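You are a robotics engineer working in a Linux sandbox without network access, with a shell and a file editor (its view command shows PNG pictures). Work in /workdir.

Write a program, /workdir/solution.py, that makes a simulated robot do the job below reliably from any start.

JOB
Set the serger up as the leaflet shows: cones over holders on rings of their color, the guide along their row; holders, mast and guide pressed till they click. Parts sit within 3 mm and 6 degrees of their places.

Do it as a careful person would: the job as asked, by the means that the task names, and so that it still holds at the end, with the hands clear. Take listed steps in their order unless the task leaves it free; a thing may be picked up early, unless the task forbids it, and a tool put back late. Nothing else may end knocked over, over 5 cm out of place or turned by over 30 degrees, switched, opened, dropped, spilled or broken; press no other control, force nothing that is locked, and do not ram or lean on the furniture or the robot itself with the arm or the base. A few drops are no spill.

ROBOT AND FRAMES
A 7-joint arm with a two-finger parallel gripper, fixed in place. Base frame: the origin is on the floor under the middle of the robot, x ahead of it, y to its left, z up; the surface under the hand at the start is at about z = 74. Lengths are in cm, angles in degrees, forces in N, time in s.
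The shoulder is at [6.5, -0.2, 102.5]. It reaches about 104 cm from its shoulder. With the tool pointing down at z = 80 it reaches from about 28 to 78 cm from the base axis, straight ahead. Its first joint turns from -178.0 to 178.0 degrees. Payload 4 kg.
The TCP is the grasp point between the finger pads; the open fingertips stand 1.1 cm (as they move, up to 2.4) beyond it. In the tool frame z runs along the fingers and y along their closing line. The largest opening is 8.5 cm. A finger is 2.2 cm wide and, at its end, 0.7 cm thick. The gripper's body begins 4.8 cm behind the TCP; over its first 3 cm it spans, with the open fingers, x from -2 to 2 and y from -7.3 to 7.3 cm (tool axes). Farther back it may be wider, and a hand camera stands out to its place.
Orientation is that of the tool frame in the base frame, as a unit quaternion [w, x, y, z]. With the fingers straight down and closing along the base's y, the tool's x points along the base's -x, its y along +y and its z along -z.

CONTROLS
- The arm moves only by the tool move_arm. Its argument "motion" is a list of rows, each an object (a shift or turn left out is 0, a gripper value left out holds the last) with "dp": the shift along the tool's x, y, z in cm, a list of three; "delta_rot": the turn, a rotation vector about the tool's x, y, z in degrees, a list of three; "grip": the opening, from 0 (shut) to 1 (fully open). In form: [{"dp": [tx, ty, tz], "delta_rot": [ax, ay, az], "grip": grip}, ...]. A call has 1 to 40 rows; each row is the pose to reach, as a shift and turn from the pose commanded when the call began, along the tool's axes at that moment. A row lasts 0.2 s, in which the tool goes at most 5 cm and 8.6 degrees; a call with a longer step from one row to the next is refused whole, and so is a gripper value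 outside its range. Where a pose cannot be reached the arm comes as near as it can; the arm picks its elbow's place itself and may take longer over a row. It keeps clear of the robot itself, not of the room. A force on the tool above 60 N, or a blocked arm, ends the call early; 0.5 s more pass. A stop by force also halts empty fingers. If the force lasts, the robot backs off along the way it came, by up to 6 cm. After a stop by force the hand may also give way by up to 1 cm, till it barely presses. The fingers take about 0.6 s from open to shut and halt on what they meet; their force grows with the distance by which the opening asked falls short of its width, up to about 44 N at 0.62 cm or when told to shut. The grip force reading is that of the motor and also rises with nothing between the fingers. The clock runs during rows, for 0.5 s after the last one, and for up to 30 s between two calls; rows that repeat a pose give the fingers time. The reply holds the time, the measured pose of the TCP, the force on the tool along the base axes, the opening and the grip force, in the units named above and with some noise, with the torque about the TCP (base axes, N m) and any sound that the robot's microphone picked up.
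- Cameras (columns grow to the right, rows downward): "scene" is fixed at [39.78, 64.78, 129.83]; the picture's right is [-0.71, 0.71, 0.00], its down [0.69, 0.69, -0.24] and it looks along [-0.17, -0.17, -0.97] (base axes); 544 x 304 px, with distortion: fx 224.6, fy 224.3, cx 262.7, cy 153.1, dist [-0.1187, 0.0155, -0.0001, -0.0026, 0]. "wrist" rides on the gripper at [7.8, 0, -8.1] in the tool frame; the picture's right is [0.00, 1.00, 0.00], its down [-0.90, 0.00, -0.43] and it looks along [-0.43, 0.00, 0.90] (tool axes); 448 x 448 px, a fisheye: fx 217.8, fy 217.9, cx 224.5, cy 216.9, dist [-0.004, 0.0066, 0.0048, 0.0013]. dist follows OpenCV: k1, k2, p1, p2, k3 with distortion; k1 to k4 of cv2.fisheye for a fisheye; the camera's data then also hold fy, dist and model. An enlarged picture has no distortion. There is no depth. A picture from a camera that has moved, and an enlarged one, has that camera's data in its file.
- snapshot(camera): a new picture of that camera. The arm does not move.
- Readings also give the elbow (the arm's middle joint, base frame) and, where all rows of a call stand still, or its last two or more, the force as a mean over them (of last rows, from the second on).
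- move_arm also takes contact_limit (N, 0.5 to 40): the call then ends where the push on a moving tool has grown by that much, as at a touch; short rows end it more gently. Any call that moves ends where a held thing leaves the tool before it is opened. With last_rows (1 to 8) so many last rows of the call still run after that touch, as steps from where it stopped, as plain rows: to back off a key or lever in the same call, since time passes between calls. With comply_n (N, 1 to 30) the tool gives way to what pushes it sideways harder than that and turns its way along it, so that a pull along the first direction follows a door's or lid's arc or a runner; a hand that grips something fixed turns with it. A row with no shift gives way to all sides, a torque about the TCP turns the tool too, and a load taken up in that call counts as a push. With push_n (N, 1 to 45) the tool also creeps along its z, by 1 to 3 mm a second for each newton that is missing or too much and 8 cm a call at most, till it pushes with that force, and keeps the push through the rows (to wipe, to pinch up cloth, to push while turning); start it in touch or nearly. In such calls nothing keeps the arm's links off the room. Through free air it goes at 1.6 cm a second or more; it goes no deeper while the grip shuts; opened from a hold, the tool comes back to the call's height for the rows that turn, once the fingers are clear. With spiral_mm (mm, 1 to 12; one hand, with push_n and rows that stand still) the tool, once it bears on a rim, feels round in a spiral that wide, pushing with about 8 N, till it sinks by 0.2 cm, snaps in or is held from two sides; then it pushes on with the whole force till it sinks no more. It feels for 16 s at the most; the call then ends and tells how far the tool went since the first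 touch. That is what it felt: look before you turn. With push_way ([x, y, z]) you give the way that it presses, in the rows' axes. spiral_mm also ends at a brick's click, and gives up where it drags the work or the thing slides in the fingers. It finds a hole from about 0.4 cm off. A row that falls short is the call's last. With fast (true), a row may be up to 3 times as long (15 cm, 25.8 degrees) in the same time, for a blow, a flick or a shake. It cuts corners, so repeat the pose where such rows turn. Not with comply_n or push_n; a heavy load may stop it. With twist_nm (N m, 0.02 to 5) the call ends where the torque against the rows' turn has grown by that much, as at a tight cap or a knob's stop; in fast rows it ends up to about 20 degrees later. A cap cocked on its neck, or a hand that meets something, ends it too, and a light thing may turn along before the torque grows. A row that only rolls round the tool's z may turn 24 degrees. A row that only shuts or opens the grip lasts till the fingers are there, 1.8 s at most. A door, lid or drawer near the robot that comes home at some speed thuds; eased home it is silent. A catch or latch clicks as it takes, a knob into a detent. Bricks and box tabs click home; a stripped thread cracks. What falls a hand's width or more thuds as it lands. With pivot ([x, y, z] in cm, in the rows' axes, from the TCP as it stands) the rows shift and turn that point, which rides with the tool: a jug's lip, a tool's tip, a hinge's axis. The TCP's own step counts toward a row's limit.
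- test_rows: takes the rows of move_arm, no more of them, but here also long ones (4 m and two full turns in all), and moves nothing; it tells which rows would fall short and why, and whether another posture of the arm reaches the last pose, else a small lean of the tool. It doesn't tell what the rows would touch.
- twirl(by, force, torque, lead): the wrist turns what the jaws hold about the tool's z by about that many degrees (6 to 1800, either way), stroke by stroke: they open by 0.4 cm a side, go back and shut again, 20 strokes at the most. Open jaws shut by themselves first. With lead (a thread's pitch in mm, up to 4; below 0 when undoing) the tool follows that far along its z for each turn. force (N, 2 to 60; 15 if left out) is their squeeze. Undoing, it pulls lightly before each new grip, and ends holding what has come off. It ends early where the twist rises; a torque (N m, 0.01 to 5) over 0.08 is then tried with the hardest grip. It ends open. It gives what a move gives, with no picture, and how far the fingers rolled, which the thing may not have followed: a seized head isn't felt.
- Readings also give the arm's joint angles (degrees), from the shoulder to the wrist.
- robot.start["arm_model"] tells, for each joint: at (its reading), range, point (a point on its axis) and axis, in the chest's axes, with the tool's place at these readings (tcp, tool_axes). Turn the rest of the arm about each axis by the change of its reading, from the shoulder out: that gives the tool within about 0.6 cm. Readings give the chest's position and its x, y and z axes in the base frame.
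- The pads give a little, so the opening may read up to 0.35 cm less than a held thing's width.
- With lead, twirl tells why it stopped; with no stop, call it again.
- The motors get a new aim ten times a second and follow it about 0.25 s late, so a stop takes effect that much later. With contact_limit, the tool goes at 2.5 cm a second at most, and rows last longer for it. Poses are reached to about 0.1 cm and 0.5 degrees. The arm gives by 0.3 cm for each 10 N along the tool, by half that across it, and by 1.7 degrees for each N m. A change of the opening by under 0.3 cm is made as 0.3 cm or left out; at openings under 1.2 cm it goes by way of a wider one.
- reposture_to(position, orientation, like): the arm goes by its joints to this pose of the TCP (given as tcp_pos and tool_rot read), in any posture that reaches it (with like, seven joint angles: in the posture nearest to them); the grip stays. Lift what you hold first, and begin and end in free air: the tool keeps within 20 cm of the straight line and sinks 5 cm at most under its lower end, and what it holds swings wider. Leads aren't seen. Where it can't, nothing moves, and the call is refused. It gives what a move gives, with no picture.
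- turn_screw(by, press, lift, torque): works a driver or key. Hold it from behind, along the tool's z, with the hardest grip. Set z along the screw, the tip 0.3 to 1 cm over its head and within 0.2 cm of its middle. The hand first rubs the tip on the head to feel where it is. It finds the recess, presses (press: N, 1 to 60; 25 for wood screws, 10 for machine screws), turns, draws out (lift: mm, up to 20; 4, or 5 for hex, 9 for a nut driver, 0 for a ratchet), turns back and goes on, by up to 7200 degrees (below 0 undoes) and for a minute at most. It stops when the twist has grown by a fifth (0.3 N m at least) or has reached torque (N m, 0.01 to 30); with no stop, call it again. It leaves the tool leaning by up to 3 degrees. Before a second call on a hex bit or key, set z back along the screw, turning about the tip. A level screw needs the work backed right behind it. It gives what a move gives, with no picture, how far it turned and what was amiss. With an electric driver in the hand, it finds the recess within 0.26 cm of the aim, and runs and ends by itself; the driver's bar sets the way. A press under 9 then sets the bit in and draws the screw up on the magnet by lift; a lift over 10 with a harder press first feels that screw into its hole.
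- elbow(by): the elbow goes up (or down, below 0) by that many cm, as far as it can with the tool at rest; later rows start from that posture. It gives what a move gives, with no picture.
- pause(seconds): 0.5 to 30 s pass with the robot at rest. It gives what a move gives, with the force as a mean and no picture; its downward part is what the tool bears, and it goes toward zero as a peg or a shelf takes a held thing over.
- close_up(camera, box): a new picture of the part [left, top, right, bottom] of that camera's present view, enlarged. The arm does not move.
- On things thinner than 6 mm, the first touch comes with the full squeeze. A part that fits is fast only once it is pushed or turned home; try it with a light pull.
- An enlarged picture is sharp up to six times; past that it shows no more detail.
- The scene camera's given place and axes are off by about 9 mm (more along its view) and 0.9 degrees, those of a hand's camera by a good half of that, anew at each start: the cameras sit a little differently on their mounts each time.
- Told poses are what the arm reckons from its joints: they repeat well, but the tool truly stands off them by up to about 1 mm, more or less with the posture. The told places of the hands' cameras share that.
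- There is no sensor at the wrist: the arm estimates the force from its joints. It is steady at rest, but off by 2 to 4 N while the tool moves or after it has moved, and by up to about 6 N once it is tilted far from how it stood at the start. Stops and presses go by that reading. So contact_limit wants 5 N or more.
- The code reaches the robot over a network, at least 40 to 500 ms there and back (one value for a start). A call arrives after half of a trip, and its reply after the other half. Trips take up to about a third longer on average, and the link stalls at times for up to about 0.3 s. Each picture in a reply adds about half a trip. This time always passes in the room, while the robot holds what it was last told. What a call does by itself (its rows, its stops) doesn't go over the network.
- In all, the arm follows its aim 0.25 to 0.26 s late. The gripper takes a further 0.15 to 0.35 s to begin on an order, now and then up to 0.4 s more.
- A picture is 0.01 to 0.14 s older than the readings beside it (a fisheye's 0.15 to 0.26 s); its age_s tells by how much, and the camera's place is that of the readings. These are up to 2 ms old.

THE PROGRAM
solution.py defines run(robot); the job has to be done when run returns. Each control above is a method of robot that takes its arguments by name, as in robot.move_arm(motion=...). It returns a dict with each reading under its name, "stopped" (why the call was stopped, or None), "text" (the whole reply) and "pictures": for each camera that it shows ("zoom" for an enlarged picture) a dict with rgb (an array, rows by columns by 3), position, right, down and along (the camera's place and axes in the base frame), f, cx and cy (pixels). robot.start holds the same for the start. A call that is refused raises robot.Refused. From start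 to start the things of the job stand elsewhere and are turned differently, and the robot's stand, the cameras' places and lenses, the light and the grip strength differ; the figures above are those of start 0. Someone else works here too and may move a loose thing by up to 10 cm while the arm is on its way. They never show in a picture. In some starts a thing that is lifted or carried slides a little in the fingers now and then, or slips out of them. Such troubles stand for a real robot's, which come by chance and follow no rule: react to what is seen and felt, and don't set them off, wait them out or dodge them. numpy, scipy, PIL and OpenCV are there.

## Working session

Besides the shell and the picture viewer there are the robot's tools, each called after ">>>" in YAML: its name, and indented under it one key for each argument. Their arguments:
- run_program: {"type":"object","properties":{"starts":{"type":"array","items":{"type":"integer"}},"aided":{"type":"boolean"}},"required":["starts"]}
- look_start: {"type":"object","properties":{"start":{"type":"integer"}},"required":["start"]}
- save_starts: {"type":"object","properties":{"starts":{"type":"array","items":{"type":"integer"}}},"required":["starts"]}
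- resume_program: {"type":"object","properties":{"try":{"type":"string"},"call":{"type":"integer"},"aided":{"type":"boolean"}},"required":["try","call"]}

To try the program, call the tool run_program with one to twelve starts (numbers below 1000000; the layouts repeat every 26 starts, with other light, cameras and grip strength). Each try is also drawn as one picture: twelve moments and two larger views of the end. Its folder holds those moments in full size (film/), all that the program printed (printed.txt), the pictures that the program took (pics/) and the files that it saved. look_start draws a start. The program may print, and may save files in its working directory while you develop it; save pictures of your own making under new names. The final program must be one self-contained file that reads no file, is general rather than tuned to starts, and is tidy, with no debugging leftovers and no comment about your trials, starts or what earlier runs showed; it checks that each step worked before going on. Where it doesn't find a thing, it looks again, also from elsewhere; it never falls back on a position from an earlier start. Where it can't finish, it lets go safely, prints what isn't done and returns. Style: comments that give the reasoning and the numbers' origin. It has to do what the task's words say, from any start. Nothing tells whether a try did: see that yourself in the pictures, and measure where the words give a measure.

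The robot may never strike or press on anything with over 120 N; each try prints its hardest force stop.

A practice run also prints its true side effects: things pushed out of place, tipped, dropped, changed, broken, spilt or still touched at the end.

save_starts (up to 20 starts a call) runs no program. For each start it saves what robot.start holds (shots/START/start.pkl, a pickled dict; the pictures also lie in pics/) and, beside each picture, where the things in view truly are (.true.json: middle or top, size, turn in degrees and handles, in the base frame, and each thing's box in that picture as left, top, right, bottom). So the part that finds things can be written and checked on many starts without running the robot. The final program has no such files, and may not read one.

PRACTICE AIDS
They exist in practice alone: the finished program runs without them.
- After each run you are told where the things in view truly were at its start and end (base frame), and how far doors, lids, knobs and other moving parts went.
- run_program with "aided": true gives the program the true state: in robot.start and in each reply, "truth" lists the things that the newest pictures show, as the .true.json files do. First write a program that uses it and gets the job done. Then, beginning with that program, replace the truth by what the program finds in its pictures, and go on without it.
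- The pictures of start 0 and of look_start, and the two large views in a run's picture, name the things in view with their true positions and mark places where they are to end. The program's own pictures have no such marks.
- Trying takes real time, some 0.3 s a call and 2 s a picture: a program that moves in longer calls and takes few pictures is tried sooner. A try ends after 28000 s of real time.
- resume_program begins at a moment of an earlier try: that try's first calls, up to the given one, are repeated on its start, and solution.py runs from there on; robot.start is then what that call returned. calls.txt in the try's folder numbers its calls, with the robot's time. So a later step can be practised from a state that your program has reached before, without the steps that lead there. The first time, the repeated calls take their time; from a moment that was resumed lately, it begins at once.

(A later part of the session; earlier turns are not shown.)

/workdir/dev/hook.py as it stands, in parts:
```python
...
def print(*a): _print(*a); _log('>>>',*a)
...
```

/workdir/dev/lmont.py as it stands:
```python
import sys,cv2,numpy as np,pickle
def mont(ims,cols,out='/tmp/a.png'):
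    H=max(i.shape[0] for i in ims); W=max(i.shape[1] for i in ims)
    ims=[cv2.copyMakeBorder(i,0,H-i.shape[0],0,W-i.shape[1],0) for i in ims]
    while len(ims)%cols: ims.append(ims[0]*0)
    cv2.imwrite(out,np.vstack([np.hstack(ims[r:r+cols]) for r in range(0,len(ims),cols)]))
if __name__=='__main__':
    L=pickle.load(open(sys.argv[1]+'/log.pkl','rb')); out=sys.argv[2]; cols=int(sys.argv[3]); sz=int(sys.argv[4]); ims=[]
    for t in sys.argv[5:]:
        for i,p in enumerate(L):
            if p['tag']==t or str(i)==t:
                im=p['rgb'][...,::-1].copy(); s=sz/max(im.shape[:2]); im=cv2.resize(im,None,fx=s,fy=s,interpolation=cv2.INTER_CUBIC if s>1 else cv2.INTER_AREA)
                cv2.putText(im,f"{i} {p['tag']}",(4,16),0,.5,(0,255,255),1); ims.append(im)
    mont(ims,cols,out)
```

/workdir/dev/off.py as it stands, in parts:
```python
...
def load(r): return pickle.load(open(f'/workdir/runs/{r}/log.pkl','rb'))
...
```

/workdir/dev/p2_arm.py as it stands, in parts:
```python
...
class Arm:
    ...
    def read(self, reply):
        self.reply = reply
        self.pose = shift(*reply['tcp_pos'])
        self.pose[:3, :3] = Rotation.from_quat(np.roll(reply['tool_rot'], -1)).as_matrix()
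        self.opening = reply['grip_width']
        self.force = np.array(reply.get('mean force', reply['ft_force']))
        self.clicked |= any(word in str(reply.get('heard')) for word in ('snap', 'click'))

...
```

```bash
cd /workdir; cat dev/p1_base.py dev/p2_arm.py dev/p4_parts.py
```

```text
"""Sets a serger up in the order of its leaflet: holders, cones, mast, guide, trim catcher.

Everything is found with the wrist camera. The four coloured rings give the serger's pose
and also calibrate the camera's mount. Each part is found by fitting its outline, measured
again in the fingers, put in its place, and checked there.

Units are cm, degrees and N; poses are 4 x 4 matrices. Sizes of the serger, its parts and
the hand were measured by triangulation, unless a comment names another source.
"""
from contextlib import suppress
from dataclasses import dataclass, field
from itertools import combinations, islice, product
from operator import itemgetter

import cv2
import numpy as np
from scipy.ndimage import maximum_filter1d, minimum_filter1d
from scipy.optimize import least_squares
from scipy.spatial.distance import cdist
from scipy.spatial.transform import Rotation


class Setback(Exception):
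    """A step did not work out; it may be tried again."""


class Lost(Exception):
    """There is no point in trying again."""


# ---------------------------------------------------------------- poses

def shift(x=0.0, y=0.0, z=0.0):
    pose = np.eye(4)
    pose[:3, 3] = x, y, z
    return pose


def turn(x=0.0, y=0.0, z=0.0):
    """The pose of a rotation vector."""
    pose = np.eye(4)
    pose[:3, :3] = cv2.Rodrigues(np.radians([x, y, z]))[0]
    return pose


inv = np.linalg.inv
norm = np.linalg.norm


def carry(pose, points):
    """Points of a pose's own frame, as seen from outside it."""
    return np.asarray(points, float) @ pose[:3, :3].T + pose[:3, 3]


def wrap(angle, period=360.0):
    return (angle + period / 2) % period - period / 2


def bearing(vector):
    return np.degrees(np.arctan2(vector[1], vector[0]))


def tilt_of(pose):
    return np.degrees(np.arccos(np.clip(pose[2, 2], -1, 1)))


def tilted(pose):
    """More than the error of a fit."""
    return tilt_of(pose) > 7


def fallen(pose):
    return tilt_of(pose) > 20


def gap(a, b):
    """Distance and angle between two poses."""
    cosine = (np.trace(a[:3, :3].T @ b[:3, :3]) - 1) / 2
    return norm(a[:3, 3] - b[:3, 3]), np.degrees(np.arccos(np.clip(cosine, -1, 1)))


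FINGERS_DOWN = turn(x=180)


def hand_pose(point, heading, lean=0.0, roll=0.0):
    """The camera's side of the hand faces `heading`; the fingertips swing that way by `lean`."""
    return shift(*point) @ turn(z=heading) @ turn(y=-lean) @ turn(x=roll) @ FINGERS_DOWN


def hand_angles(pose):
    rotation = Rotation.from_matrix((pose @ FINGERS_DOWN)[:3, :3])
    heading, pitch, roll = rotation.as_euler('ZYX', degrees=True)
    return heading, -pitch, roll


# ---------------------------------------------------------------- shapes

def lathe(*profile):
    """Corner points of a round piece, from (height, radius) pairs."""
    angles = np.radians(np.arange(0, 360, 10))
    return np.vstack([np.c_[r * np.cos(angles), r * np.sin(angles), np.full(36, z)]
                      for z, r in profile])


def slab(length, width, low, high, rounding=0.0):
    """Corner points of a box with rounded upright edges."""
    disc = lathe((low, rounding), (high, rounding))[::3]
    return np.unique(np.vstack([disc + [x * (length / 2 - rounding), y * (width / 2 - rounding), 0]
                                for x, y in product((-1, 1), repeat=2)]), axis=0)


def box_corners(box):
    return list(product(*box.reshape(3, 2)))


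def chain(start, end, count):
    """A row of balls (x, y, z, radius); the planner sees all that moves as such balls."""
    return np.linspace(start, end, count)


def carry_balls(pose, balls):
    return np.c_[carry(pose, balls[:, :3]), balls[:, 3]]


def distances(balls, others):
    """From each ball to the nearest of the others."""
    return (cdist(balls[:, :3], others[:, :3]) - others[:, 3]).min(axis=1) - balls[:, 3]


TABLE = 74.0                 # from the task's description

# The serger's frame: origin on the table under the middle of the ring row, x from the yellow
# ring to the blue one, y away from the machine's body.
COLOURS = ('yellow', 'red', 'green', 'blue')
RING_X = (-11.4, -3.8, 3.8, 11.4)
RING_RADII = (2.59, 3.63)
PLATE = 3.2
PLATE_GREY = (0.93, 0.98, 1.09)      # its slightly blue colour under white light
RING_Z = 3.25
PIN_TOP = 8.2
SOCKET = (0.0, -4.7, 6.2)    # its mouth
TRAY = (-8.0, -26.7, 1.0)    # the middle of its floor
MAST_FOOT = 2.6              # the rod under the collar, which goes into the socket or the block
MAST_SHOULDER = 22.5         # top of the sleeve, on which the guide comes to rest
MAST_LENGTH = 24.4
BLOCK_HEIGHT = 3.4

# Boxes (x, x, y, y, z, z) in the serger's frame.
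SERGER_BOXES = np.array([
    (-12.5, 12.5, -20.5, -9.0, 14.0, 24.6),      # head
    (0.0, 12.7, -21.7, -7.8, 9.0, 24.6),         # column
    (-10.2, 11.2, -22.7, -20.0, 18.3, 21.9),     # tension dials
    (12.5, 15.2, -19.5, -10.5, 8.0, 20.0),       # hand wheel
    (-4.7, 13.2, -23.6, -5.9, 0.0, 9.6),         # bed
    (-13.2, -4.5, -21.0, -8.3, 0.0, 9.4),        # free arm
    (-13.9, 13.9, -23.6, -5.9, 0.0, 3.2),        # foot
    (-15.2, 15.2, -6.0, 4.1, 0.0, PLATE),        # ring plate
    (-13.3, -2.5, -29.8, -23.6, 0.0, 2.2),       # tray
])


# ---------------------------------------------------------------- the arm

STEP, SWING = 4.0, 7.0       # a row may go 5 cm and turn by 8.6 degrees (task)
FULL_OPENING = 8.5
GAPE = 1.6                   # how much wider than a part the fingers are when they come for it
WRIST_TO_TCP = 30.95         # this and the links' lengths: from robot.start['arm_model']
UPPER_ARM, FOREARM = 42.1, 31.4
SHOULDER = np.array([6.0, 0.0, 102.5])
# The wrist camera on the tool, as the task describes it (columns: right, down, along, place).
CAMERA = np.array([[0, -0.903, -0.43, 7.7], [1, 0, 0, 0], [0, -0.43, 0.903, -8.1], [0, 0, 0, 1]])


def fingertip(opening):
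    """How far the tips stand beyond the TCP: they swing on links of 5.7 cm, from 1.1 to 2.4."""
    return np.sqrt(5.715 ** 2 - (opening / 2 - 0.49) ** 2) - 3.27


def finger_balls(opening):
    """The fingers with their linkage."""
    y, tip = opening / 2, fingertip(opening)
    quarter = np.vstack([
        chain((0.6, y + 0.5, tip - 0.5, 0.6), (0.6, y + 0.7, tip - 3.6, 0.8), 5),
        chain((0.7, y + 1.0, tip - 4.6, 1.1), (0.9, 1.4, -8.0, 1.2), 4),
        chain((0.5, y + 2.4, tip - 5.0, 1.0), (0.5, 5.4 + opening / 9, -6.5 - opening / 4, 1.1), 4),
    ])
    return np.vstack([quarter * (a, b, 1, 1) for a, b in product((-1, 1), repeat=2)])


HAND_BALLS = np.vstack([
    chain((0, -1.5, -7.2, 2.5), (0, 1.5, -7.2, 2.5), 2),             # palm
    chain((0, 0, -11.5, 4.1), (0, 0, -WRIST_TO_TCP, 4.9), 8),        # wrist
    chain((4.5, 0, -12.0, 1.2), (8.3, 0, -9.7, 2.3), 3),             # camera on its bracket
    chain((6.5, -3.6, -15.0, 2.4), (6.5, 3.6, -15.0, 2.4), 4),       # sensor bar above it
    chain((-4.2, -1.3, -9.2, 1.8), (-4.2, 1.3, -9.2, 1.8), 2),       # box on the hand's back
    chain((-4.2, -1.3, -11.2, 1.8), (-4.2, 1.3, -11.2, 1.8), 2),
])


def wrist_and_elbow(pose):
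    """Where these joints are with the elbow up; None if the arm is too short or too folded."""
    wrist = carry(pose, (0, 0, -WRIST_TO_TCP))
    line = wrist - SHOULDER
    span, level = norm(line), norm(line[:2])
    if not 30 < span < UPPER_ARM + FOREARM - 1.0 or level < 20:
        return None
    slope = np.arctan2(line[2], level) + np.arccos(
        (span ** 2 + UPPER_ARM ** 2 - FOREARM ** 2) / (2 * span * UPPER_ARM))
    return wrist, SHOULDER + UPPER_ARM * np.r_[line[:2] / level * np.cos(slope), np.sin(slope)]


def reachable(pose):
    """Joints 6 and 7 end at 117 and 175 degrees; the margins leave room for the elbow's drift."""
    joints = wrist_and_elbow(pose)
    if joints is None:
        return False
    forearm = (joints[0] - joints[1]) / FOREARM
    hinge = np.cross(forearm, pose[:3, 2])
    bend = np.degrees(np.arctan2(norm(hinge), forearm @ pose[:3, 2]))
    return 15 < bend < 108 and -pose[:3, 1] @ hinge > np.cos(np.radians(150)) * norm(hinge)


def azimuth(pose):
    return bearing(pose[:3, 3] - SHOULDER)


def between(start, end, step=STEP, swing=SWING):
    """Poses from start (left out) to end. They circle the shoulder, and the heading is counted
    from straight outward, so the last joint never has to pass its end."""
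    def polar(pose):
        heading, lean, roll = hand_angles(pose)
        return np.array([norm(pose[:2, 3] - SHOULDER[:2]), azimuth(pose), pose[2, 3],
                         wrap(heading - azimuth(pose)), lean, roll])

    a, b = polar(start), polar(end)
    d = b - a
    length = norm([d[0], np.radians(d[1]) * max(a[0], b[0]), d[2]])
    angle = norm([d[1] + d[3], d[4]]) + abs(d[5])
    count = max(1, int(np.ceil(max(length / step, angle / swing))))
    poses = []
    for radius, around, z, heading, lean, roll in np.linspace(a, b, count + 1)[1:]:
        x, y = SHOULDER[:2] + radius * turn(z=around)[:2, 0]
        poses.append(hand_pose((x, y, z), around + heading, lean, roll))
    return poses


class Arm:
    """Moves by absolute poses and keeps the latest readings."""

    def __init__(self, robot):
        self.robot = robot
        self.clicked = False
        self.held_width = None       # the opening at which a part was gripped
        self.read(robot.start)

    def read(self, reply):
        self.reply = reply
        self.pose = shift(*reply['tcp_pos'])
        self.pose[:3, :3] = Rotation.from_quat(np.roll(reply['tool_rot'], -1)).as_matrix()
        self.opening = reply['grip_width']
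        self.force = np.array(reply.get('mean force', reply['ft_force']))
        self.clicked |= any(word in str(reply.get('heard')) for word in ('snap', 'click'))

    def send(self, poses, grip=None, **options):
        rows = []
        for pose in poses:
            step = inv(self.pose) @ pose
            rotation = Rotation.from_matrix(step[:3, :3]).as_rotvec(degrees=True)
            rows.append({'dp': step[:3, 3].tolist(), 'delta_rot': rotation.tolist()})
        if grip is not None:
            rows[0]['grip'] = float(np.clip(grip / FULL_OPENING, 0, 1))
        self.read(self.robot.move_arm(motion=rows, **options))

    def check_hold(self):
        if self.held_width is None:
            return
        if 'left the tool' in (self.reply['stopped'] or '') or self.opening < 0.4 * self.held_width:
            self.held_width = None
            raise Setback('it slipped out of the fingers')

    def follow(self, poses):
        """Through free air. 20 rows a call keep each call's turn well under half a circle."""
        poses = poses + poses[-1:]           # the arm lags: one more row lets it settle
        for first in range(0, len(poses), 20):
            part = poses[first:first + 20]
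            self.send(part)
            self.check_hold()
            distance, angle = gap(self.pose, part[-1])
            if distance > 1.0 or angle > 3.0:
                raise Setback(f"the arm stopped short ({self.reply['stopped'] or 'out of reach'})")

    def go(self, pose, step=STEP):
        self.follow(between(self.pose, pose, step))

    def settle(self, pose, point=(0, 0, 0)):
        """Trims the sideways error that a move has left at a point of the tool. The joints stick
        and then overshoot, so each trim is a part of the error only."""
        for _ in range(4):
            error = (carry(pose, point) - carry(self.pose, point))[:2]
            if norm(error) < 0.04:
                break
            self.follow([shift(*0.6 * error) @ self.pose])

    def feel(self, pose, limit=7.0, step=0.5):
        """Goes toward the pose until it touches something; returns the way that is left."""
        poses = between(self.pose, pose, step, swing=3.0)
        for first in range(0, len(poses), 40):
            self.send(poses[first:first + 40], contact_limit=limit)
            self.check_hold()
            if self.reply['stopped']:
                break
        return gap(self.pose, pose)[0]

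    def grip(self, opening):
        self.held_width = None
        self.send([self.pose] * 2, grip=opening)

    def unwind(self, pose):
        """Goes by the joints into the posture that the planner assumes: elbow up, links in a plane."""
        x, y, z, w = Rotation.from_matrix(pose[:3, :3]).as_quat().tolist()
        like = [azimuth(pose), 10, 0, 80, 0, 70, wrap(hand_angles(pose)[0] - azimuth(pose))]
        with suppress(self.robot.Refused):   # then nothing has moved, and the old posture has to do
            self.read(self.robot.reposture_to(position=pose[:3, 3].tolist(), orientation=[w, x, y, z],
                                              like=[float(angle) for angle in like]))


# ---------------------------------------------------------------- the parts

@dataclass(eq=False)
class Kind:
    """A sort of part. Its frame has the origin in the middle of its foot, and z up."""
    name: str
    pieces: list                 # convex pieces; a flat one stands for a rim or a hole
    balls: np.ndarray = None     # its bulk, for the planner
    period: int = 0              # the turn after which it looks the same; 0 if it is round
    width: float = 0.0           # between the fingers
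    holds: list = field(default_factory=list)        # (place between the pads, which close along y; cost)
    depth: float = 0.0           # how far the fingertips reach past that point
    entry: float = 0.0           # its height over its seat where it meets pin, socket or tray
    landmark: object = None      # the Kind that marks its seat, in the frame of the seated part
    clicks: bool = False
    falls: tuple = ()            # the turns that lay it on a side, or on its head
    steep: tuple = ()            # the angles to its axis at which it can then be gripped
    rights_from: float = 0.0     # a tilt from which it safely tips back onto its foot
    clasps: list = field(default_factory=list)       # fingertips' poses that take it whole, to move it

    def span(self, grasp):
        """How wide it is between the fingers. Only clasps close lengthwise or come from the foot."""
        whole = abs(grasp[2, 1]) > 0.7 or grasp[2, 2] > 0.3
        return np.ptp(self.corners(inv(grasp))[:, 1]) if whole else self.width

    def corners(self, pose):
        return carry(pose, np.vstack(self.pieces))

    def middle(self, pose):
        return (self.corners(pose).min(axis=0) + self.corners(pose).max(axis=0)) / 2

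    def top(self, pose):
        return self.corners(pose)[:, 2].max()

    def length(self, pose):
        return np.ptp(self.corners(pose)[:, :2], axis=0).max()

    def stances(self, fall=None):
        """Its poses on a level top, upright or after a fall, turned in steps that move its ends
        by about a centimetre."""
        pose, period = (np.eye(4), self.period or 1) if fall is None else (fall, 360)
        pose = shift(*-self.middle(pose)[:2], -self.corners(pose)[:, 2].min()) @ pose
        step = min(10, int(110 / self.length(pose)))
        return [turn(z=yaw) @ pose for yaw in range(0, period, step)]


def all_round(z, cost=0):
    return [(shift(z=z) @ turn(z=heading), cost) for heading in range(0, 360, 15)]


def across(z, depth, lean):
    """Clasps around a round part at that height, with the fingers at that angle to its axis."""
    return [hand_pose((0, 0, z), heading, sign * lean) @ shift(z=depth)
            for heading, sign in product(range(0, 360, 15), (1, -1))]


def end_to_end(z, depth, headings):
    """Clasps with one finger on the foot and one on the top."""
    return [shift(z=z) @ turn(z=heading) @ turn(x=side) @ shift(z=depth)
            for heading, side in product(headings, (90, -90))]


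RING = Kind('ring', [lathe((RING_Z - PLATE, RING_RADII[1])), lathe((0.06, RING_RADII[0]))])
# Held by its neck: if the fingers slide in a hard press, they come to rest on the ribs.
HOLDER = Kind(
    'holder',
    [lathe((0, 2.45), (0.18, 2.45), (1.9, 1.7)), lathe((2.25, 1.2), (3.75, 1.2)),
     lathe((4, 1.14)), lathe((4.01, 0.33))],
    np.vstack([np.c_[lathe((0.9, 1.5))[::6], np.full(6, 1.1)], [(0, 0, 3, 1.5)]]),
    width=2.35, holds=all_round(3.2), depth=0.7, entry=PIN_TOP - PLATE, landmark=RING, clicks=True,
    falls=(turn(y=113), turn(y=180)), steep=(60, 80, 95), rights_from=38,
    clasps=end_to_end(2, 0.6, range(0, 360, 15)) + across(0.1, 1.2, 120) + across(0.1, 1.2, 150))
CONE = Kind(
    'cone',
    [lathe((0, 3.07), (1.55, 2.87)), lathe((1.55, 3.16), (9.9, 2.02)), lathe((9.9, 2.02)),
     lathe((9.92, 1.2), (11.06, 1.0)), lathe((11.06, 0.73))],
    np.vstack([np.c_[lathe((1, 2))[::6], np.full(6, 1.3)], chain((0, 0, 3, 3), (0, 0, 9, 2.4), 4)]),
    width=4.9, holds=all_round(7.0), depth=0.5, entry=PIN_TOP - PLATE, landmark=RING,
    falls=(turn(y=96),), steep=(45, 60, 72, 95), rights_from=14)
MAST = Kind(
    'mast',
    [lathe((0, 0.4), (2.9, 0.4)), lathe((2.9, 0.76), (4.3, 0.76)),
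     lathe((4.3, 0.39), (18.65, 0.39)), lathe((18.65, 0.74), (MAST_SHOULDER, 0.74)),
     lathe((MAST_SHOULDER, 0.35), (24.25, 0.35)), lathe((MAST_LENGTH, 0.27))],
    chain((0, 0, 0.6, 0.9), (0, 0, 23.8, 0.9), 18),
    width=1.55, holds=all_round(20.5) + all_round(12.5, 100), depth=1.8, entry=MAST_FOOT,
    clicks=True, falls=(turn(y=90), turn(y=79)), steep=(45, 60, 85),
    clasps=across(9, 0.5, 90) + across(3.6, 0.5, 90),
    landmark=Kind('socket', [lathe((MAST_FOOT, 1.06)), lathe((MAST_FOOT + 0.01, 0.44))]))
# Held by two of its hub's 16 flats, since on the corners it turns; best with the fingertips
# over the bar, which then takes their push.
GUIDE = Kind(
    'guide',
    [slab(25, 1.38, 0.1, 1.0), lathe((0, 1.09), (2.1, 1.09)), lathe((2.4, 0.99))],
    np.vstack([chain((-12, 0, 0.9, 1.1), (12, 0, 0.9, 1.1), 17), [(0, 0, 1.3, 1.5)]]),
    period=180, width=2.15, depth=0.65, entry=MAST_LENGTH - MAST_SHOULDER, clicks=True,
    falls=(turn(x=90),), steep=(45, 60, 85),
    holds=[(shift(z=2) @ turn(z=flat), abs(flat % 180 - 90)) for flat in np.arange(11.25, 360, 22.5)],
    landmark=Kind('mast tip', [piece - (0, 0, MAST_SHOULDER) for piece in MAST.pieces[3:]]))
# Pinched by one wall, so that the thin box isn't squeezed; a long wall keeps it nearer level.
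# The walls flare by 2.5 degrees, and the pads are set to match.
CATCHER = Kind(
    'trim catcher',
    [np.vstack([slab(9.5, 4.7, 0, 0, 0.5), slab(9.95, 5.16, 5, 5, 0.5)]),
     slab(9.95, 5.16, 5, 5, 0.5), slab(9.42, 4.64, 5.01, 5.01, 0.35)],
    np.array(list(product((-3.9, -1.3, 1.3, 3.9), (-1.5, 1.5), (1.2, 3.8), (1.5,)))),
    period=180, width=0.25, depth=1.8, entry=1.2, falls=(turn(x=88), turn(y=88)), steep=(45,),
    holds=[(turn(z=wall + twin) @ shift(0, y, 4.3) @ turn(x=-2.5) @ turn(z=heading), cost)
           for wall, y, cost in ((0, 2.43, 0), (90, 4.82, 100))
           for twin, heading in product((0, 180), repeat=2)],
    clasps=end_to_end(2.5, -0.5, [*range(-30, 31, 15), *range(150, 211, 15)]),
    landmark=Kind('tray', [slab(10.8, 6.04, -0.3, 1.15, 0.65), slab(10.3, 5.5, 1.16, 1.16, 0.4)]))
SLENDER = (MAST, GUIDE)
# The mast's block and the leaflet (an A3 card that leans back) stay where they are.
BLOCK = Kind(
    'mast block', [slab(8, 8, 0, BLOCK_HEIGHT), slab(8, 8, BLOCK_HEIGHT, BLOCK_HEIGHT)],
    np.array(list(product(*[(-3.1, -1, 1, 3.1)] * 2, (2.4,), (1.4,)))), period=90)
LEAFLET = Kind(
    'leaflet', [np.array([(x, y, 1.96 * y) for x, y in product((-21, 21), (0, 4))])],
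    np.vstack([chain((x, 1.2, 0.5, 1.5), (x, 14, 25.5, 1.5), 12) for x in np.linspace(-20, 20, 17)]),
    period=360)


@dataclass(eq=False)
class Part:
    kind: Kind
    paint: str
    pose: np.ndarray = None      # None while it isn't known
    seat: np.ndarray = None
    seated: bool = False
    home: np.ndarray = None      # where it was first found
    last_seen: np.ndarray = None
    tried: list = field(default_factory=list)        # the hand's poses in earlier attempts

    def __str__(self):
        return f'{self.paint} {self.kind.name}' if self.kind is CONE else self.kind.name

    def update(self, pose):
        """Notes its new pose; with None, that it has left the old one."""
        self.pose = pose
        if pose is not None:
            self.last_seen = np.r_[self.kind.middle(pose)[:2], TABLE]
            self.home = pose if self.home is None else self.home
```

```bash
cd /workdir/dev; cat off.py; cat > t32.py <<'E'
import sys,glob
exec(open('/workdir/dev/off.py').read())
for d in sorted(glob.glob(f'/workdir/runs/{sys.argv[1]}_*')):
    r=d.split('/')[-1]; L=load(r); print(r)
    names=set()
    for p in L:
        for t in p['truth'] or []:
            if t['name'] not in names and len(sys.argv)>2: names.add(t['name']); print('  ',t)
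E
python t32.py 063 x | cut -c1-400 | head -30
```

```text
import sys,pickle,time
sys.path.insert(0,'/workdir/dev')
for f in ('p1_base','p2_arm','p3_view','p4_parts','p5_fit'): exec(open(f'/workdir/dev/{f}.py').read())
from lmont import mont
np.set_printoptions(precision=2,suppress=True,linewidth=200)
NAMES={'cone holder':HOLDER,'serger cone':CONE,'thread mast':MAST,'mast block':BLOCK,'thread guide':GUIDE,'trim catcher':CATCHER}
def load(r): return pickle.load(open(f'/workdir/runs/{r}/log.pkl','rb'))
def tool(p):
    T=shift(*p['tcp']); T[:3,:3]=Rotation.from_quat(np.roll(p['rot'],-1)).as_matrix(); return T
def mk(p,mount=None):
    q=dict(p); q['rgb']=cv2.imdecode(p['rgb'],1)[...,::-1]
    v=View(q,p['mount'] if mount is None else mount); v.clear=np.ones(v.rgb.shape[:2],np.float32)
    if hasattr(v,'hide_hand'): v.hide_hand(tool(p),p['w'])
    else:
      for b in carry_balls(tool(p),np.vstack([finger_balls(p['w']),HAND_BALLS[:2]])):
        paint(v.clear,v.project(b[:3]+b[3]*lathe((-.7,.7),(0,1),(.7,.7))[::4]),0)
    return v
def tpose(t): return shift(*t['centre'][:2],t['foot_top_z'][0])@turn(z=t['yaw'])
def draw(v,items,txt='',size=448,gain=1.3):
    im=np.clip(v.rgb[...,::-1]*gain*(0.6+0.4*v.clear[...,None])+(1-v.clear[...,None])*(0,0,40),0,255).astype(np.uint8); s=size/max(im.shape[:2]); im=cv2.resize(im,None,fx=s,fy=s)
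    for k,T,c in items:
        P,_=outline(v,k,T)
        for u in v.project(carry(T,P)): cv2.circle(im,tuple(np.round((u+.5)*s-.5).astype(int)),1,c,-1)
    cv2.putText(im,txt,(3,13),0,.45,(0,255,255),1); return im
def rv(T): return Rotation.from_matrix(T[:3,:3]).as_rotvec(degrees=True)
S12=(0,1,2,3,4,6,8,9,10,11,12,13)
def white_of(L):
    i=[i for i,p in enumerate(L) if 'fish' in p['tag']][0]; S=L[i]['serger']; c=[]
    for p in L[i-4:i]:
        v=mk(p,L[i]['mount']); P=np.vstack([lathe((PLATE,1.9))+(x,0,0) for x in RING_X])
        c.append(np.median(lookup(v.rgb,v.project(carry(S,P))[None])[0],0))
    c=np.mean(c,0); return c/c.mean()
exec(open('/workdir/dev/p6_bench.py').read())
def bench_of(p):
    b=Bench(); b.serger=p['serger']
    for q,(a,c,T,s) in zip(b.parts,p['parts']): q.pose=T; q.seated=s
    return b
063_start122
   {'name': 'serger cone', 'centre': [17.5, 62.3, 79.6], 'size': [6.4, 6.1, 11.2], 'yaw': -42.0, 'tilt': 0, 'foot_top_z': [74.0, 85.2]}
   {'name': 'trim catcher', 'centre': [64.3, -2.1, 76.5], 'size': [10.0, 5.2, 5.0], 'yaw': 155.0, 'tilt': 0, 'foot_top_z': [74.0, 79.0]}
   {'name': 'cone holder', 'centre': [6.3, 48.3, 76.0], 'size': [4.9, 4.9, 4.0], 'yaw': 144.0, 'tilt': 0, 'foot_top_z': [74.0, 78.0]}
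   {'name': 'thread mast', 'centre': [23.6, 73.6, 87.0], 'size': [1.6, 1.6, 24.4], 'yaw': -46.0, 'tilt': 0, 'foot_top_z': [74.8, 99.2]}
   {'name': 'thread guide', 'centre': [57.5, 19.1, 75.2], 'size': [25.0, 2.2, 2.5], 'yaw': -132.0, 'tilt': 0, 'foot_top_z': [74.0, 76.5]}
   {'name': 'mast block', 'centre': [23.6, 73.6, 75.7], 'size': [8.0, 8.0, 3.4], 'yaw': -46.0, 'tilt': 0, 'foot_top_z': [74.0, 77.4]}
063_start130
   {'name': 'serger cone', 'centre': [9.2, 78.3, 79.6], 'size': [6.4, 6.1, 11.2], 'yaw': 28.0, 'tilt': 0, 'foot_top_z': [74.0, 85.2]}
   {'name': 'trim catcher', 'centre': [65.6, 27.8, 76.5], 'size': [10.0, 5.2, 5.0], 'yaw': 20.0, 'tilt': 0, 'foot_top_z': [74.0, 79.0]}
   {'name': 'cone holder', 'centre': [-1.7, 66.0, 76.0], 'size': [4.9, 4.9, 4.0], 'yaw': 37.0, 'tilt': 0, 'foot_top_z': [74.0, 78.0]}
   {'name': 'thread mast', 'centre': [24.8, 69.8, 87.0], 'size': [1.6, 1.6, 24.4], 'yaw': -48.0, 'tilt': 0, 'foot_top_z': [74.8, 99.2]}
   {'name': 'thread guide', 'centre': [69.1, 8.8, 75.2], 'size': [25.0, 2.2, 2.5], 'yaw': 33.0, 'tilt': 0, 'foot_top_z': [74.0, 76.5]}
   {'name': 'mast block', 'centre': [24.8, 69.8, 75.7], 'size': [8.0, 8.0, 3.4], 'yaw': -48.0, 'tilt': 0, 'foot_top_z': [74.0, 77.4]}
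   {'name': 'leaflet', 'centre': [32.1, 86.6, 87.3], 'size': [42.0, 19.3, 26.5], 'yaw': -42.0, 'tilt': 0, 'foot_top_z': [74.0, 100.5]}
063_start131
   {'name': 'serger cone', 'centre': [40.2, 24.3, 79.6], 'size': [6.4, 6.1, 11.2], 'yaw': -55.0, 'tilt': 0, 'foot_top_z': [74.0, 85.2]}
   {'name': 'trim catcher', 'centre': [53.2, -51.1, 76.5], 'size': [10.0, 5.2, 5.0], 'yaw': 37.0, 'tilt': 0, 'foot_top_z': [74.0, 79.0]}
   {'name': 'cone holder', 'centre': [46.1, 9.8, 76.0], 'size': [4.9, 4.9, 4.0], 'yaw': 124.0, 'tilt': 0, 'foot_top_z': [74.0, 78.0]}
   {'name': 'thread mast', 'centre': [63.1, 24.5, 87.0], 'size': [1.6, 1.6, 24.4], 'yaw': -95.0, 'tilt': 0, 'foot_top_z': [74.8, 99.2]}
   {'name': 'thread guide', 'centre': [50.3, -34.9, 75.2], 'size': [25.0, 2.2, 2.5], 'yaw': 0.0, 'tilt': 0, 'foot_top_z': [74.0, 76.5]}
   {'name': 'mast block', 'centre': [63.1, 24.5, 75.7], 'size': [8.0, 8.0, 3.4], 'yaw': -95.0, 'tilt': 0, 'foot_top_z': [74.0, 77.4]}
   {'name': 'leaflet', 'centre': [91.0, 18.8, 87.3], 'size': [42.0, 19.3, 26.5], 'yaw': -104.0, 'tilt': 0, 'foot_top_z': [74.0, 100.5]}
063_start133
   {'name': 'serger cone', 'centre': [11.8, 41.6, 79.6], 'size': [6.4, 6.1, 11.2], 'yaw': -103.0, 'tilt': 0, 'foot_top_z': [74.0, 85.2]}
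   {'name': 'trim catcher', 'centre': [70.3, 19.2, 76.5], 'size': [10.0, 5.2, 5.0], 'yaw': -90.0, 'tilt': 0, 'foot_top_z': [74.0, 79.0]}
   {'name': 'cone holder', 'centre': [6.1, 56.0, 76.0], 'size': [4.9, 4.9, 4.0], 'yaw': -24.0, 'tilt': 0, 'foot_top_z': [74.0, 78.0]}
   {'name': 'thread mast', 'centre': [15.0, 69.5, 87.0], 'size': [1.6, 1.6, 24.4], 'yaw': -35.0, 'tilt': 0, 'foot_top_z': [74.8, 99.2]}
   {'name': 'thread guide', 'centre': [54.1, 21.2, 75.2], 'size': [25.0, 2.2, 2.5], 'yaw': -137.0, 'tilt': 0, 'foot_top_z': [74.0, 76.5]}
   {'name': 'mast block', 'centre': [15.0, 69.5, 75.7], 'size': [8.0, 8.0, 3.4], 'yaw': -35.0, 'tilt': 0, 'foot_top_z': [74.0, 77.4]}
```

```bash
cd /workdir; cat dev/p3_view.py dev/p5_fit.py
```

```text
# ---------------------------------------------------------------- pictures

def lookup(image, pixels):
    """The image's values at an array of pixels (rows by columns by 2); 0 outside it."""
    pixels = np.clip(pixels, -10, 2000).astype(np.float32)
    return cv2.remap(image, pixels[..., 0], pixels[..., 1], cv2.INTER_LINEAR)


def paint(image, pixels, value):
    corners = cv2.convexHull(np.int32(np.clip(pixels, -4000, 4000) * 4))
    cv2.fillConvexPoly(image, corners, value, shift=2)


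class View:
    """A picture of the wrist camera, fisheye or enlarged, with the camera's true pose."""

    def __init__(self, picture, mount):
        self.rgb = cv2.GaussianBlur(np.asarray(picture['rgb'], np.float32), (0, 0), 0.8)
        self.focal = np.array([picture['f'], picture.get('fy', picture['f'])])
        self.centre = np.array([picture['cx'], picture['cy']])
        self.fisheye = picture['dist'] if picture.get('model') == 'fisheye' else None
        self.told = np.eye(4)
        self.told[:3] = np.transpose([picture[key] for key in ('right', 'down', 'along', 'position')])
        self.clear = np.ones(self.rgb.shape[:2], np.float32)     # 0 where something is in the way
        self.remount(mount)

    def remount(self, mount):
        self.pose = self.told @ mount
        self.eye = self.pose[:3, 3]

    def project(self, points):
        local = (np.asarray(points) - self.eye) @ self.pose[:3, :3]
        if self.fisheye is None:
            scale = 1 / np.maximum(local[..., 2:], 0.1)
        else:
            off = np.maximum(norm(local[..., :2], axis=-1, keepdims=True), 1e-9)
            angle = np.arctan2(off, local[..., 2:])
            scale = angle * np.polyval([*self.fisheye[::-1], 1], angle ** 2) / off
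        return local[..., :2] * scale * self.focal + self.centre

    def cover(self, points):
        paint(self.clear, self.project(points), 0)


def level_grid(middle, half, cell, z):
    """Points of a level square; looking them up in a picture gives a map seen from above."""
    ticks = np.arange(-half, half + cell / 2, cell)
    x, y = np.meshgrid(middle[0] + ticks, middle[1] + ticks)
    return np.dstack([x, y, np.full_like(x, z)])


def band(inner, outer, cell):
    """A kernel that averages over a ring."""
    ticks = np.arange(-int(outer / cell), int(outer / cell) + 1) * cell
    radius = np.hypot(*np.meshgrid(ticks, ticks))
    kernel = ((radius >= inner) & (radius <= outer)).astype(np.float32)
    return kernel / kernel.sum()


# ---------------------------------------------------------------- the rings

# Each ring's colour against grey, as weights on red, green and blue.
RING_TINTS = np.float32([(0.5, 0.5, -1), (1, -1, 0), (-1, 1, 0), (-0.5, -0.5, 1)])


def spot_rings(view):
    """The serger's rough pose, or None: where all four rings stand out, in a row and in order."""
    cell = 0.4
    grid = level_grid(view.eye, 50, cell, TABLE + PLATE)
    tints = np.log(lookup(view.rgb, view.project(grid)) + 10) @ RING_TINTS.T
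    ring = cv2.filter2D(tints, -1, band(2.7, 3.5, cell))
    inside = cv2.filter2D(tints, -1, band(0.0, 2.2, cell))
    contrast = ring - np.maximum(inside, 0)
    best, pose = 0.15, None                  # a ring gives 0.35 or more, wood grain next to 0
    for yaw in range(0, 360, 2):
        along = turn(z=yaw)[:2, 0] / cell
        rows = [cv2.warpAffine(contrast[..., k], np.c_[np.eye(2), -x * along], grid.shape[:2])
                for k, x in enumerate(RING_X)]
        score = np.prod(np.maximum(rows, 0), axis=0) ** 0.25 * (np.min(rows, axis=0) > 0.1)
        if score.max() > best:
            x, y, _ = grid.reshape(-1, 3)[score.argmax()]
            best, pose = score.max(), shift(x, y, TABLE) @ turn(z=yaw)
    return pose


def ring_edges(view, serger, search):
    """The rings' edges within `search` cm of where they are expected: for each its point in the
    serger's frame, the pixel where it was seen, and the edge's normal in cm per pixel."""
    offsets = np.linspace(-search, search, 41)
    spokes = lathe((0, 1))
    found = []
    for (x, tint), (radius, sign) in product(zip(RING_X, RING_TINTS), zip(RING_RADII, (1, -1))):
        def pixels(radii, directions=spokes):
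            return view.project(carry(serger, radii * directions + (x, 0, RING_Z)))

        lines = pixels((radius + offsets)[:, None], spokes[:, None])
        profile = sign * lookup(view.rgb @ tint, lines)
        slope = np.gradient(profile, axis=1)
        peak = np.maximum(slope - slope.max(axis=1, keepdims=True) / 2, 1e-9)
        seen = pixels(radius + (peak @ offsets / peak.sum(axis=1))[:, None])
        tangent = pixels(radius, np.roll(spokes, 1, 0)) - pixels(radius, np.roll(spokes, -1, 0))
        normal = tangent[:, ::-1] * (1, -1)
        normal *= 2 * search / np.sum(normal * (lines[:, -1] - lines[:, 0]), axis=1, keepdims=True)
        good = (lookup(view.clear, lines).min(axis=1) > 0.99) & (np.ptp(profile, axis=1) > 12)
        good &= peak.sum(axis=1) > 2
        found.append(np.c_[radius * spokes + (x, 0, RING_Z), seen, normal][good])
    return np.vstack(found)


def fit_rings(views, serger, mount, searches, free_mount):
    """Refines the serger's pose, and with `free_mount` the camera's mount as well.
    Also returns how many edge points agree to half a millimetre."""
    # The mount is off by about 0.5 cm and 0.5 degrees (task); the table's height is known.
    spread = np.array([5, 5, 10] + [0.5] * 6 * free_mount)

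    def unpack(x):
        x = np.r_[x * spread, np.zeros(6)]
        return serger @ shift(*x[:2]) @ turn(z=x[2]), mount @ shift(*x[3:6]) @ turn(*x[6:9])

    def misfit(x):
        new_serger, new_mount = unpack(x)
        rows = []
        for view, edge in zip(views, edges):
            view.remount(new_mount)
            miss = view.project(carry(new_serger, edge[:, :3])) - edge[:, 3:5]
            rows.append(np.sum(miss * edge[:, 5:], axis=1))
        return np.concatenate(rows + [0.05 * x])

    for search in searches:
        edges = [ring_edges(view, serger, search) for view in views]
        result = least_squares(misfit, np.zeros(len(spread)), loss='soft_l1', f_scale=0.05)
        agreeing = np.sum(abs(misfit(result.x)[:-len(spread)]) < 0.05)
        serger, mount = unpack(result.x)
    return serger, mount, agreeing


# ---------------------------------------------------------------- finding parts in pictures

def hulls(view, kind, pose):
    """The corners of each piece's outline in the part's frame, the farthest piece first."""
    eye = carry(inv(pose), view.eye)
    pieces = [piece for piece in kind.pieces if np.ptp(piece[:, 2]) or piece[0, 2] < eye[2]]
    pieces.sort(key=lambda piece: -abs(piece[:, 2].mean() - eye[2]))
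    return [piece[cv2.convexHull(np.float32(view.project(carry(pose, piece))), returnPoints=False)[:, 0]]
            for piece in pieces]


def silhouette(view, kind, pose):
    shape = np.zeros_like(view.clear)
    for piece in [*kind.pieces, kind.balls[:, :3]]:
        paint(shape, view.project(carry(pose, piece)), 1)
    return shape


def outline(view, kind, pose):
    """Points on the part's visible edges, in its frame, and the edges' normals in the picture."""
    free = view.clear.copy()
    points, normals = [], []
    for corners in hulls(view, kind, pose)[::-1]:
        corners = np.vstack([corners, corners[:1]])
        pixels = view.project(carry(pose, corners))
        sides = np.diff(pixels, axis=0)
        lengths = norm(sides, axis=1) + 1e-9
        run = np.r_[0, np.cumsum(lengths)]
        stops = np.linspace(0, run[-1], int(np.clip(run[-1] / 8, 24, 120)), endpoint=False)
        side = np.searchsorted(run, stops, side='right') - 1
        along = np.transpose([np.interp(stops, run, column) for column in corners.T])
        seen = lookup(free, view.project(carry(pose, along))[None])[0] > 0.5
        points.append(along[seen])
        normals.append((sides[:, ::-1] * (1, -1) / lengths[:, None])[side][seen])
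        paint(free, pixels, 0)
    return np.vstack(points), np.vstack(normals)


def edge_profiles(view, pixels, normals, reach):
    """For each pixel, where edges cross its normal within `reach` pixels: 0 (none) to 1 (clear)."""
    lines = pixels[:, None] + np.arange(-reach, reach + 1)[:, None] * normals[:, None]
    sideways = (normals[:, ::-1] * (1, -1))[:, None]
    colour = np.mean([lookup(view.rgb, lines + k * sideways) for k in (-3, -1.5, 0, 1.5, 3)], axis=0)
    change = np.gradient(colour, axis=1)
    crest = norm(change, axis=2) >= maximum_filter1d(norm(change, axis=2), 5, axis=1)
    slope = norm(change / (colour + 20), axis=2)
    crest &= minimum_filter1d(lookup(view.clear, lines), 5, axis=1) > 0.99
    return np.float32(crest * slope ** 2 / (slope ** 2 + 0.04 ** 2))     # grain gives about 0.015


def edge_votes(view, kind, poses, moves):
    """For each small move of a part, the share of its outline that then lies on edges; None if
    it is out of sight. `poses` are the part's pose, and that after a hundredth of each unit move."""
    points, normals = outline(view, kind, poses[0])
    if len(points) < 20:
        return None
    pixels, *nudged = [view.project(carry(pose, points)) for pose in poses]
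    offsets = moves @ np.sum(100 * (nudged - pixels) * normals, axis=2)
    blur = np.clip(0.25 * offsets.std(), 2, 10)
    reach = int(min(abs(offsets).max() + 3 * blur, 150))
    profiles = edge_profiles(view, pixels, normals, reach)
    near = np.max([np.roll(profiles, k, axis=1) * np.float32(np.exp(-0.5 * (k / blur) ** 2))
                   for k in range(-int(2.5 * blur), int(2.5 * blur) + 1)], axis=0)
    rows = np.broadcast_to(np.arange(len(points)), offsets.shape)
    weights = 1 / np.sum((normals @ normals.T) ** 8, axis=1)    # a rod's ends count as its sides do
    return lookup(near, np.dstack([offsets + reach, rows])) @ weights / weights.sum()


def fit_outline(views, kind, pose, play, frame=None):
    """Moves a part until its edges lie on the pictures'. `play` is how far it may be off along
    and about the axes of `frame`. Returns its pose and the share of its edges that were found.

    Each round scores many random moves and draws the next ones around the best (cross-entropy
    search). Unlike a descent, this isn't caught by shadows or ribs next to the true edge."""
    frame = shift(*kind.middle(pose)) if frame is None else frame
    inner = inv(frame) @ pose

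    def posed(move):
        return frame @ shift(*(move * play)[:3]) @ turn(*(move * play)[3:]) @ inner

    random = np.random.default_rng(0)
    best, spread = np.zeros(6), np.eye(6) / 4
    for _ in range(10):
        moves = random.multivariate_normal(np.zeros(6), spread, 2000)
        poses = [posed(best + step) for step in np.vstack([np.zeros(6), np.eye(6) / 100])]
        votes = [edge_votes(view, kind, poses, moves) for view in views]
        votes = [vote for vote in votes if vote is not None]
        if not votes:
            return pose, 0.0
        shares = np.mean(votes, axis=0)
        # A slight pull toward the first guess settles what the pictures leave open.
        elite = np.argsort(0.02 * abs(best + moves).sum(axis=1) - shares)[:40]
        best, spread = best + moves[elite].mean(axis=0), 1.5 * np.cov(moves[elite].T)
    return posed(best), shares[elite[0]]


# Ranges of hue, saturation and brightness (the table's is 1), set midway between the
# values measured on the parts and on the wood around them.
PAINTS = {
    'wood': ((22, 37), (0.2, 1), (0, 9)),
    'yellow': ((39, 65), (0.45, 1), (0, 9)),
    'red': ((-15, 9), (0.45, 1), (0.5, 9)),
    'green': ((90, 165), (0.25, 1), (0, 9)),
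    'blue': ((219, 250), (0.35, 1), (0, 9)),
    'teal': ((185, 219), (0.22, 1), (0, 9)),
    'brown': ((-20, 24), (0.1, 0.7), (0, 0.95)),
    'black': ((-60, 300), (0, 0.3), (0, 0.95)),
    'steel': ((-60, 300), (0, 0.3), (0, 9)),
    'white': ((-60, 300), (0, 0.2), (0.8, 9)),
}


def colour_layers(view, cast, colour, clutter=0.5):
    """The pixels of that colour, and those that suit as the surroundings of a part of that
    colour: wood fully, anything else with the weight `clutter`."""
    hsv = cv2.cvtColor(np.float32(view.rgb / cast / 100), cv2.COLOR_RGB2HSV)
    hsv[..., 0] = wrap(hsv[..., 0] - 120) + 120

    def mask(name):
        low, high = np.transpose(PAINTS[name])
        return np.all((hsv >= low) & (hsv <= high), axis=2) * view.clear

    wood = mask('wood')
    if wood.any():
        hsv[..., 2] /= np.median(hsv[wood > 0, 2])
    return mask(colour), (1 - mask(colour)) * np.maximum(wood, clutter)


def match_silhouette(view, layers, kind, pose, reach):
    """Slides a part up to `reach` cm over the table, to where its silhouette has its colour and
    the border around it has the table's. Returns a score (up to 1) and the pose."""
    centre, *beside = view.project(kind.middle(pose) + [(0, 0, 0), (1, 0, 0), (0, 1, 0)])
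    per_cm = np.transpose(beside - centre)
    pieces = [view.project(carry(pose, piece)) for piece in kind.pieces]
    low, size = np.vstack(pieces).min(axis=0), np.ptp(np.vstack(pieces), axis=0)
    if size.max() > 900 or abs(centre).max() > 900:
        return 0.0, pose
    border, slide = int(0.8 * norm(per_cm)) + 2, int(reach * norm(per_cm))
    low, size = np.floor(low) - border, size.astype(int) + 2 * border + 2
    windows = [cv2.warpAffine(layer, np.c_[np.eye(2), slide - low], tuple(size + 2 * slide))
               for layer in layers]
    inside = np.zeros(size[::-1], np.uint8)
    for piece in pieces:
        paint(inside, piece - low, 1)
    if windows[0].sum() < 0.25 * inside.sum():
        return 0.0, pose
    around = (cv2.distanceTransform(1 - inside, cv2.DIST_L2, 3) <= border) - inside
    shares = [cv2.matchTemplate(window, np.float32(area / area.sum()), cv2.TM_CCORR)
              for window, area in zip(windows, (inside, around))]
    _, score, _, corner = cv2.minMaxLoc(shares[0] * shares[1] ** 2)
    return score, shift(*np.linalg.solve(per_cm, np.subtract(corner, slide))) @ pose


def sightings(view, layers, kind, stances, middle, radius):
    """Where a part may be, in one of its stances, around a spot on the table; best first."""
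    def best_at(spot, reach):
        return max((match_silhouette(view, layers, kind, shift(*spot[:2], TABLE) @ stance, reach)
                    for stance in stances), key=itemgetter(0))

    cell = max(5.0, kind.length(stances[0]) / 3)
    spots = level_grid(middle, cell * round(radius / cell), cell, TABLE).reshape(-1, 3)
    rough = [best_at(spot, 0.55 * cell) for spot in spots if norm(spot[:2] - middle[:2]) < radius + cell / 2]
    tried = []
    for score, pose in sorted(rough, key=itemgetter(0), reverse=True)[:12]:
        for _ in range(3 * (score > 0.12)):      # the silhouette changes as the part is moved
            score, pose = best_at(kind.middle(pose), 0.3 * cell)
        if score > 0.22 and all(gap(pose, other)[0] > 1.5 for other in tried):
            tried.append(pose)
            yield pose
```

```bash
cd /workdir; ls runs/063_start133 runs/059_start133 2>/dev/null; ls -d runs/05*; cat runs/059_start133/printed.txt; for d in runs/063_*; do echo == $d; grep -E "fit trim|miss trim|SEAT" $d/log.txt | grep -B1 -E "miss trim" | grep "fit trim" | cut -c1-200; done
```

```text
runs/063_start133:
calls.txt
film
film.png
log.pkl
log.txt
pics
printed.txt
solution.py
runs/050_start2
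runs/051_start2
runs/052_start116
runs/052_start117
runs/052_start118
runs/052_start119
runs/052_start120
runs/052_start121
runs/052_start122
runs/052_start123
runs/052_start124
runs/052_start125
runs/052_start126
runs/052_start127
runs/053_start116
runs/053_start118
runs/053_start122
runs/053_start123
runs/053_start125
runs/053_start127
runs/054_start116
runs/054_start118
runs/054_start122
runs/054_start123
runs/054_start125
runs/054_start127
runs/055_start116
runs/055_start119
runs/055_start127
runs/056_start1
runs/056_start12
runs/056_start15
runs/056_start4
runs/056_start7
runs/057_start1
runs/057_start116
runs/057_start122
runs/057_start125
runs/058_start130
runs/058_start131
runs/058_start132
runs/058_start133
runs/058_start134
runs/058_start135
runs/058_start136
runs/058_start137
runs/058_start138
runs/058_start139
runs/058_start140
runs/058_start141
runs/059_start136
== runs/063_start122
     fit trim catcher 0.83 at [ -8.   -26.79   1.04] tilt 0.2 moved [ 0.04 -0.13  0.04] [-0.2 -0.   0. ] truth off [-0.03  0.05  0.04] tilt 0
== runs/063_start130
     fit trim catcher 0.71 at [ -7.82 -26.8    1.03] tilt 0.5 moved [0.14 0.04 0.03] [ 0.4 -0.2 -0.7] truth off [-0.01 -0.05  0.03] tilt 0
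== runs/063_start131
     fit trim catcher 0.80 at [ -7.9  -26.87   1.08] tilt 0.1 moved [-0.11 -0.11  0.08] [-0.1  0.  -0.4] truth off [ 0.03 -0.05  0.08] tilt 0
== runs/063_start133
     fit trim catcher 0.80 at [ -8.47 -27.03   0.97] tilt 0.3 moved [ 0.05 -0.27 -0.03] [-0.1 -0.3  0.2] truth off [-0.01 -0.17 -0.03] tilt 0
     fit trim catcher 0.82 at [ -8.44 -26.92   0.97] tilt 0.5 moved [-0.03 -0.21 -0.03] [-0.2 -0.4  0.2] truth off [ 0.02 -0.16 -0.02] tilt 0
     fit trim catcher 0.82 at [ -8.45 -26.94   1.03] tilt 0.5 moved [-0.03 -0.21  0.03] [-0.3 -0.4  0.1] truth off [ 0.03 -0.08  0.03] tilt 0
     fit trim catcher 0.81 at [ -7.86 -26.98   1.  ] tilt 0.0 moved [ 0.07  0.23 -0.  ] [ 0.  -0.   0.1] truth off [0.19 0.09 0.  ] tilt 0
     fit trim catcher 0.76 at [ -8.16 -27.11   0.97] tilt 0.3 moved [ 0.17 -0.07 -0.03] [ 0.  -0.3  0.1] truth off [ 0.25 -0.02 -0.03] tilt 0
     fit trim catcher 0.83 at [ -7.96 -26.75   0.98] tilt 0.4 moved [ 0.2   0.17 -0.02] [-0.4 -0.1  0.1] truth off [ 0.05  0.1  -0.01] tilt 0
     fit trim catcher 0.71 at [ -8.43 -27.01   0.98] tilt 0.0 moved [ 0.04 -0.2  -0.02] [ 0. -0.  0.] truth off [ 0.01 -0.14 -0.01] tilt 0
     fit trim catcher 0.81 at [ -7.84 -27.05   1.  ] tilt 0.1 moved [ 0.1   0.19 -0.  ] [0.1 0.  0. ] truth off [0.25 0.05 0.  ] tilt 0
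     fit trim catcher 0.72 at [ -8.05 -27.14   0.93] tilt 0.4 moved [ 0.21  0.04 -0.07] [ 0.2 -0.4 -0.1] truth off [ 0.15 -0.06 -0.06] tilt 0
     fit trim catcher 0.85 at [ -8.08 -26.56   0.96] tilt 0.2 moved [-0.03  0.27 -0.04] [-0.2  0.1  0.4] truth off [-0.06  0.14 -0.04] tilt 0
== runs/063_start139
     fit trim catcher 0.87 at [ -7.47 -26.73   1.14] tilt 0.6 moved [ 0.12 -0.16  0.14] [-0.5  0.3 -0.2] truth off [0.04 0.17 0.15] tilt 0cat: runs/059_start133/printed.txt: No such file or directory
```

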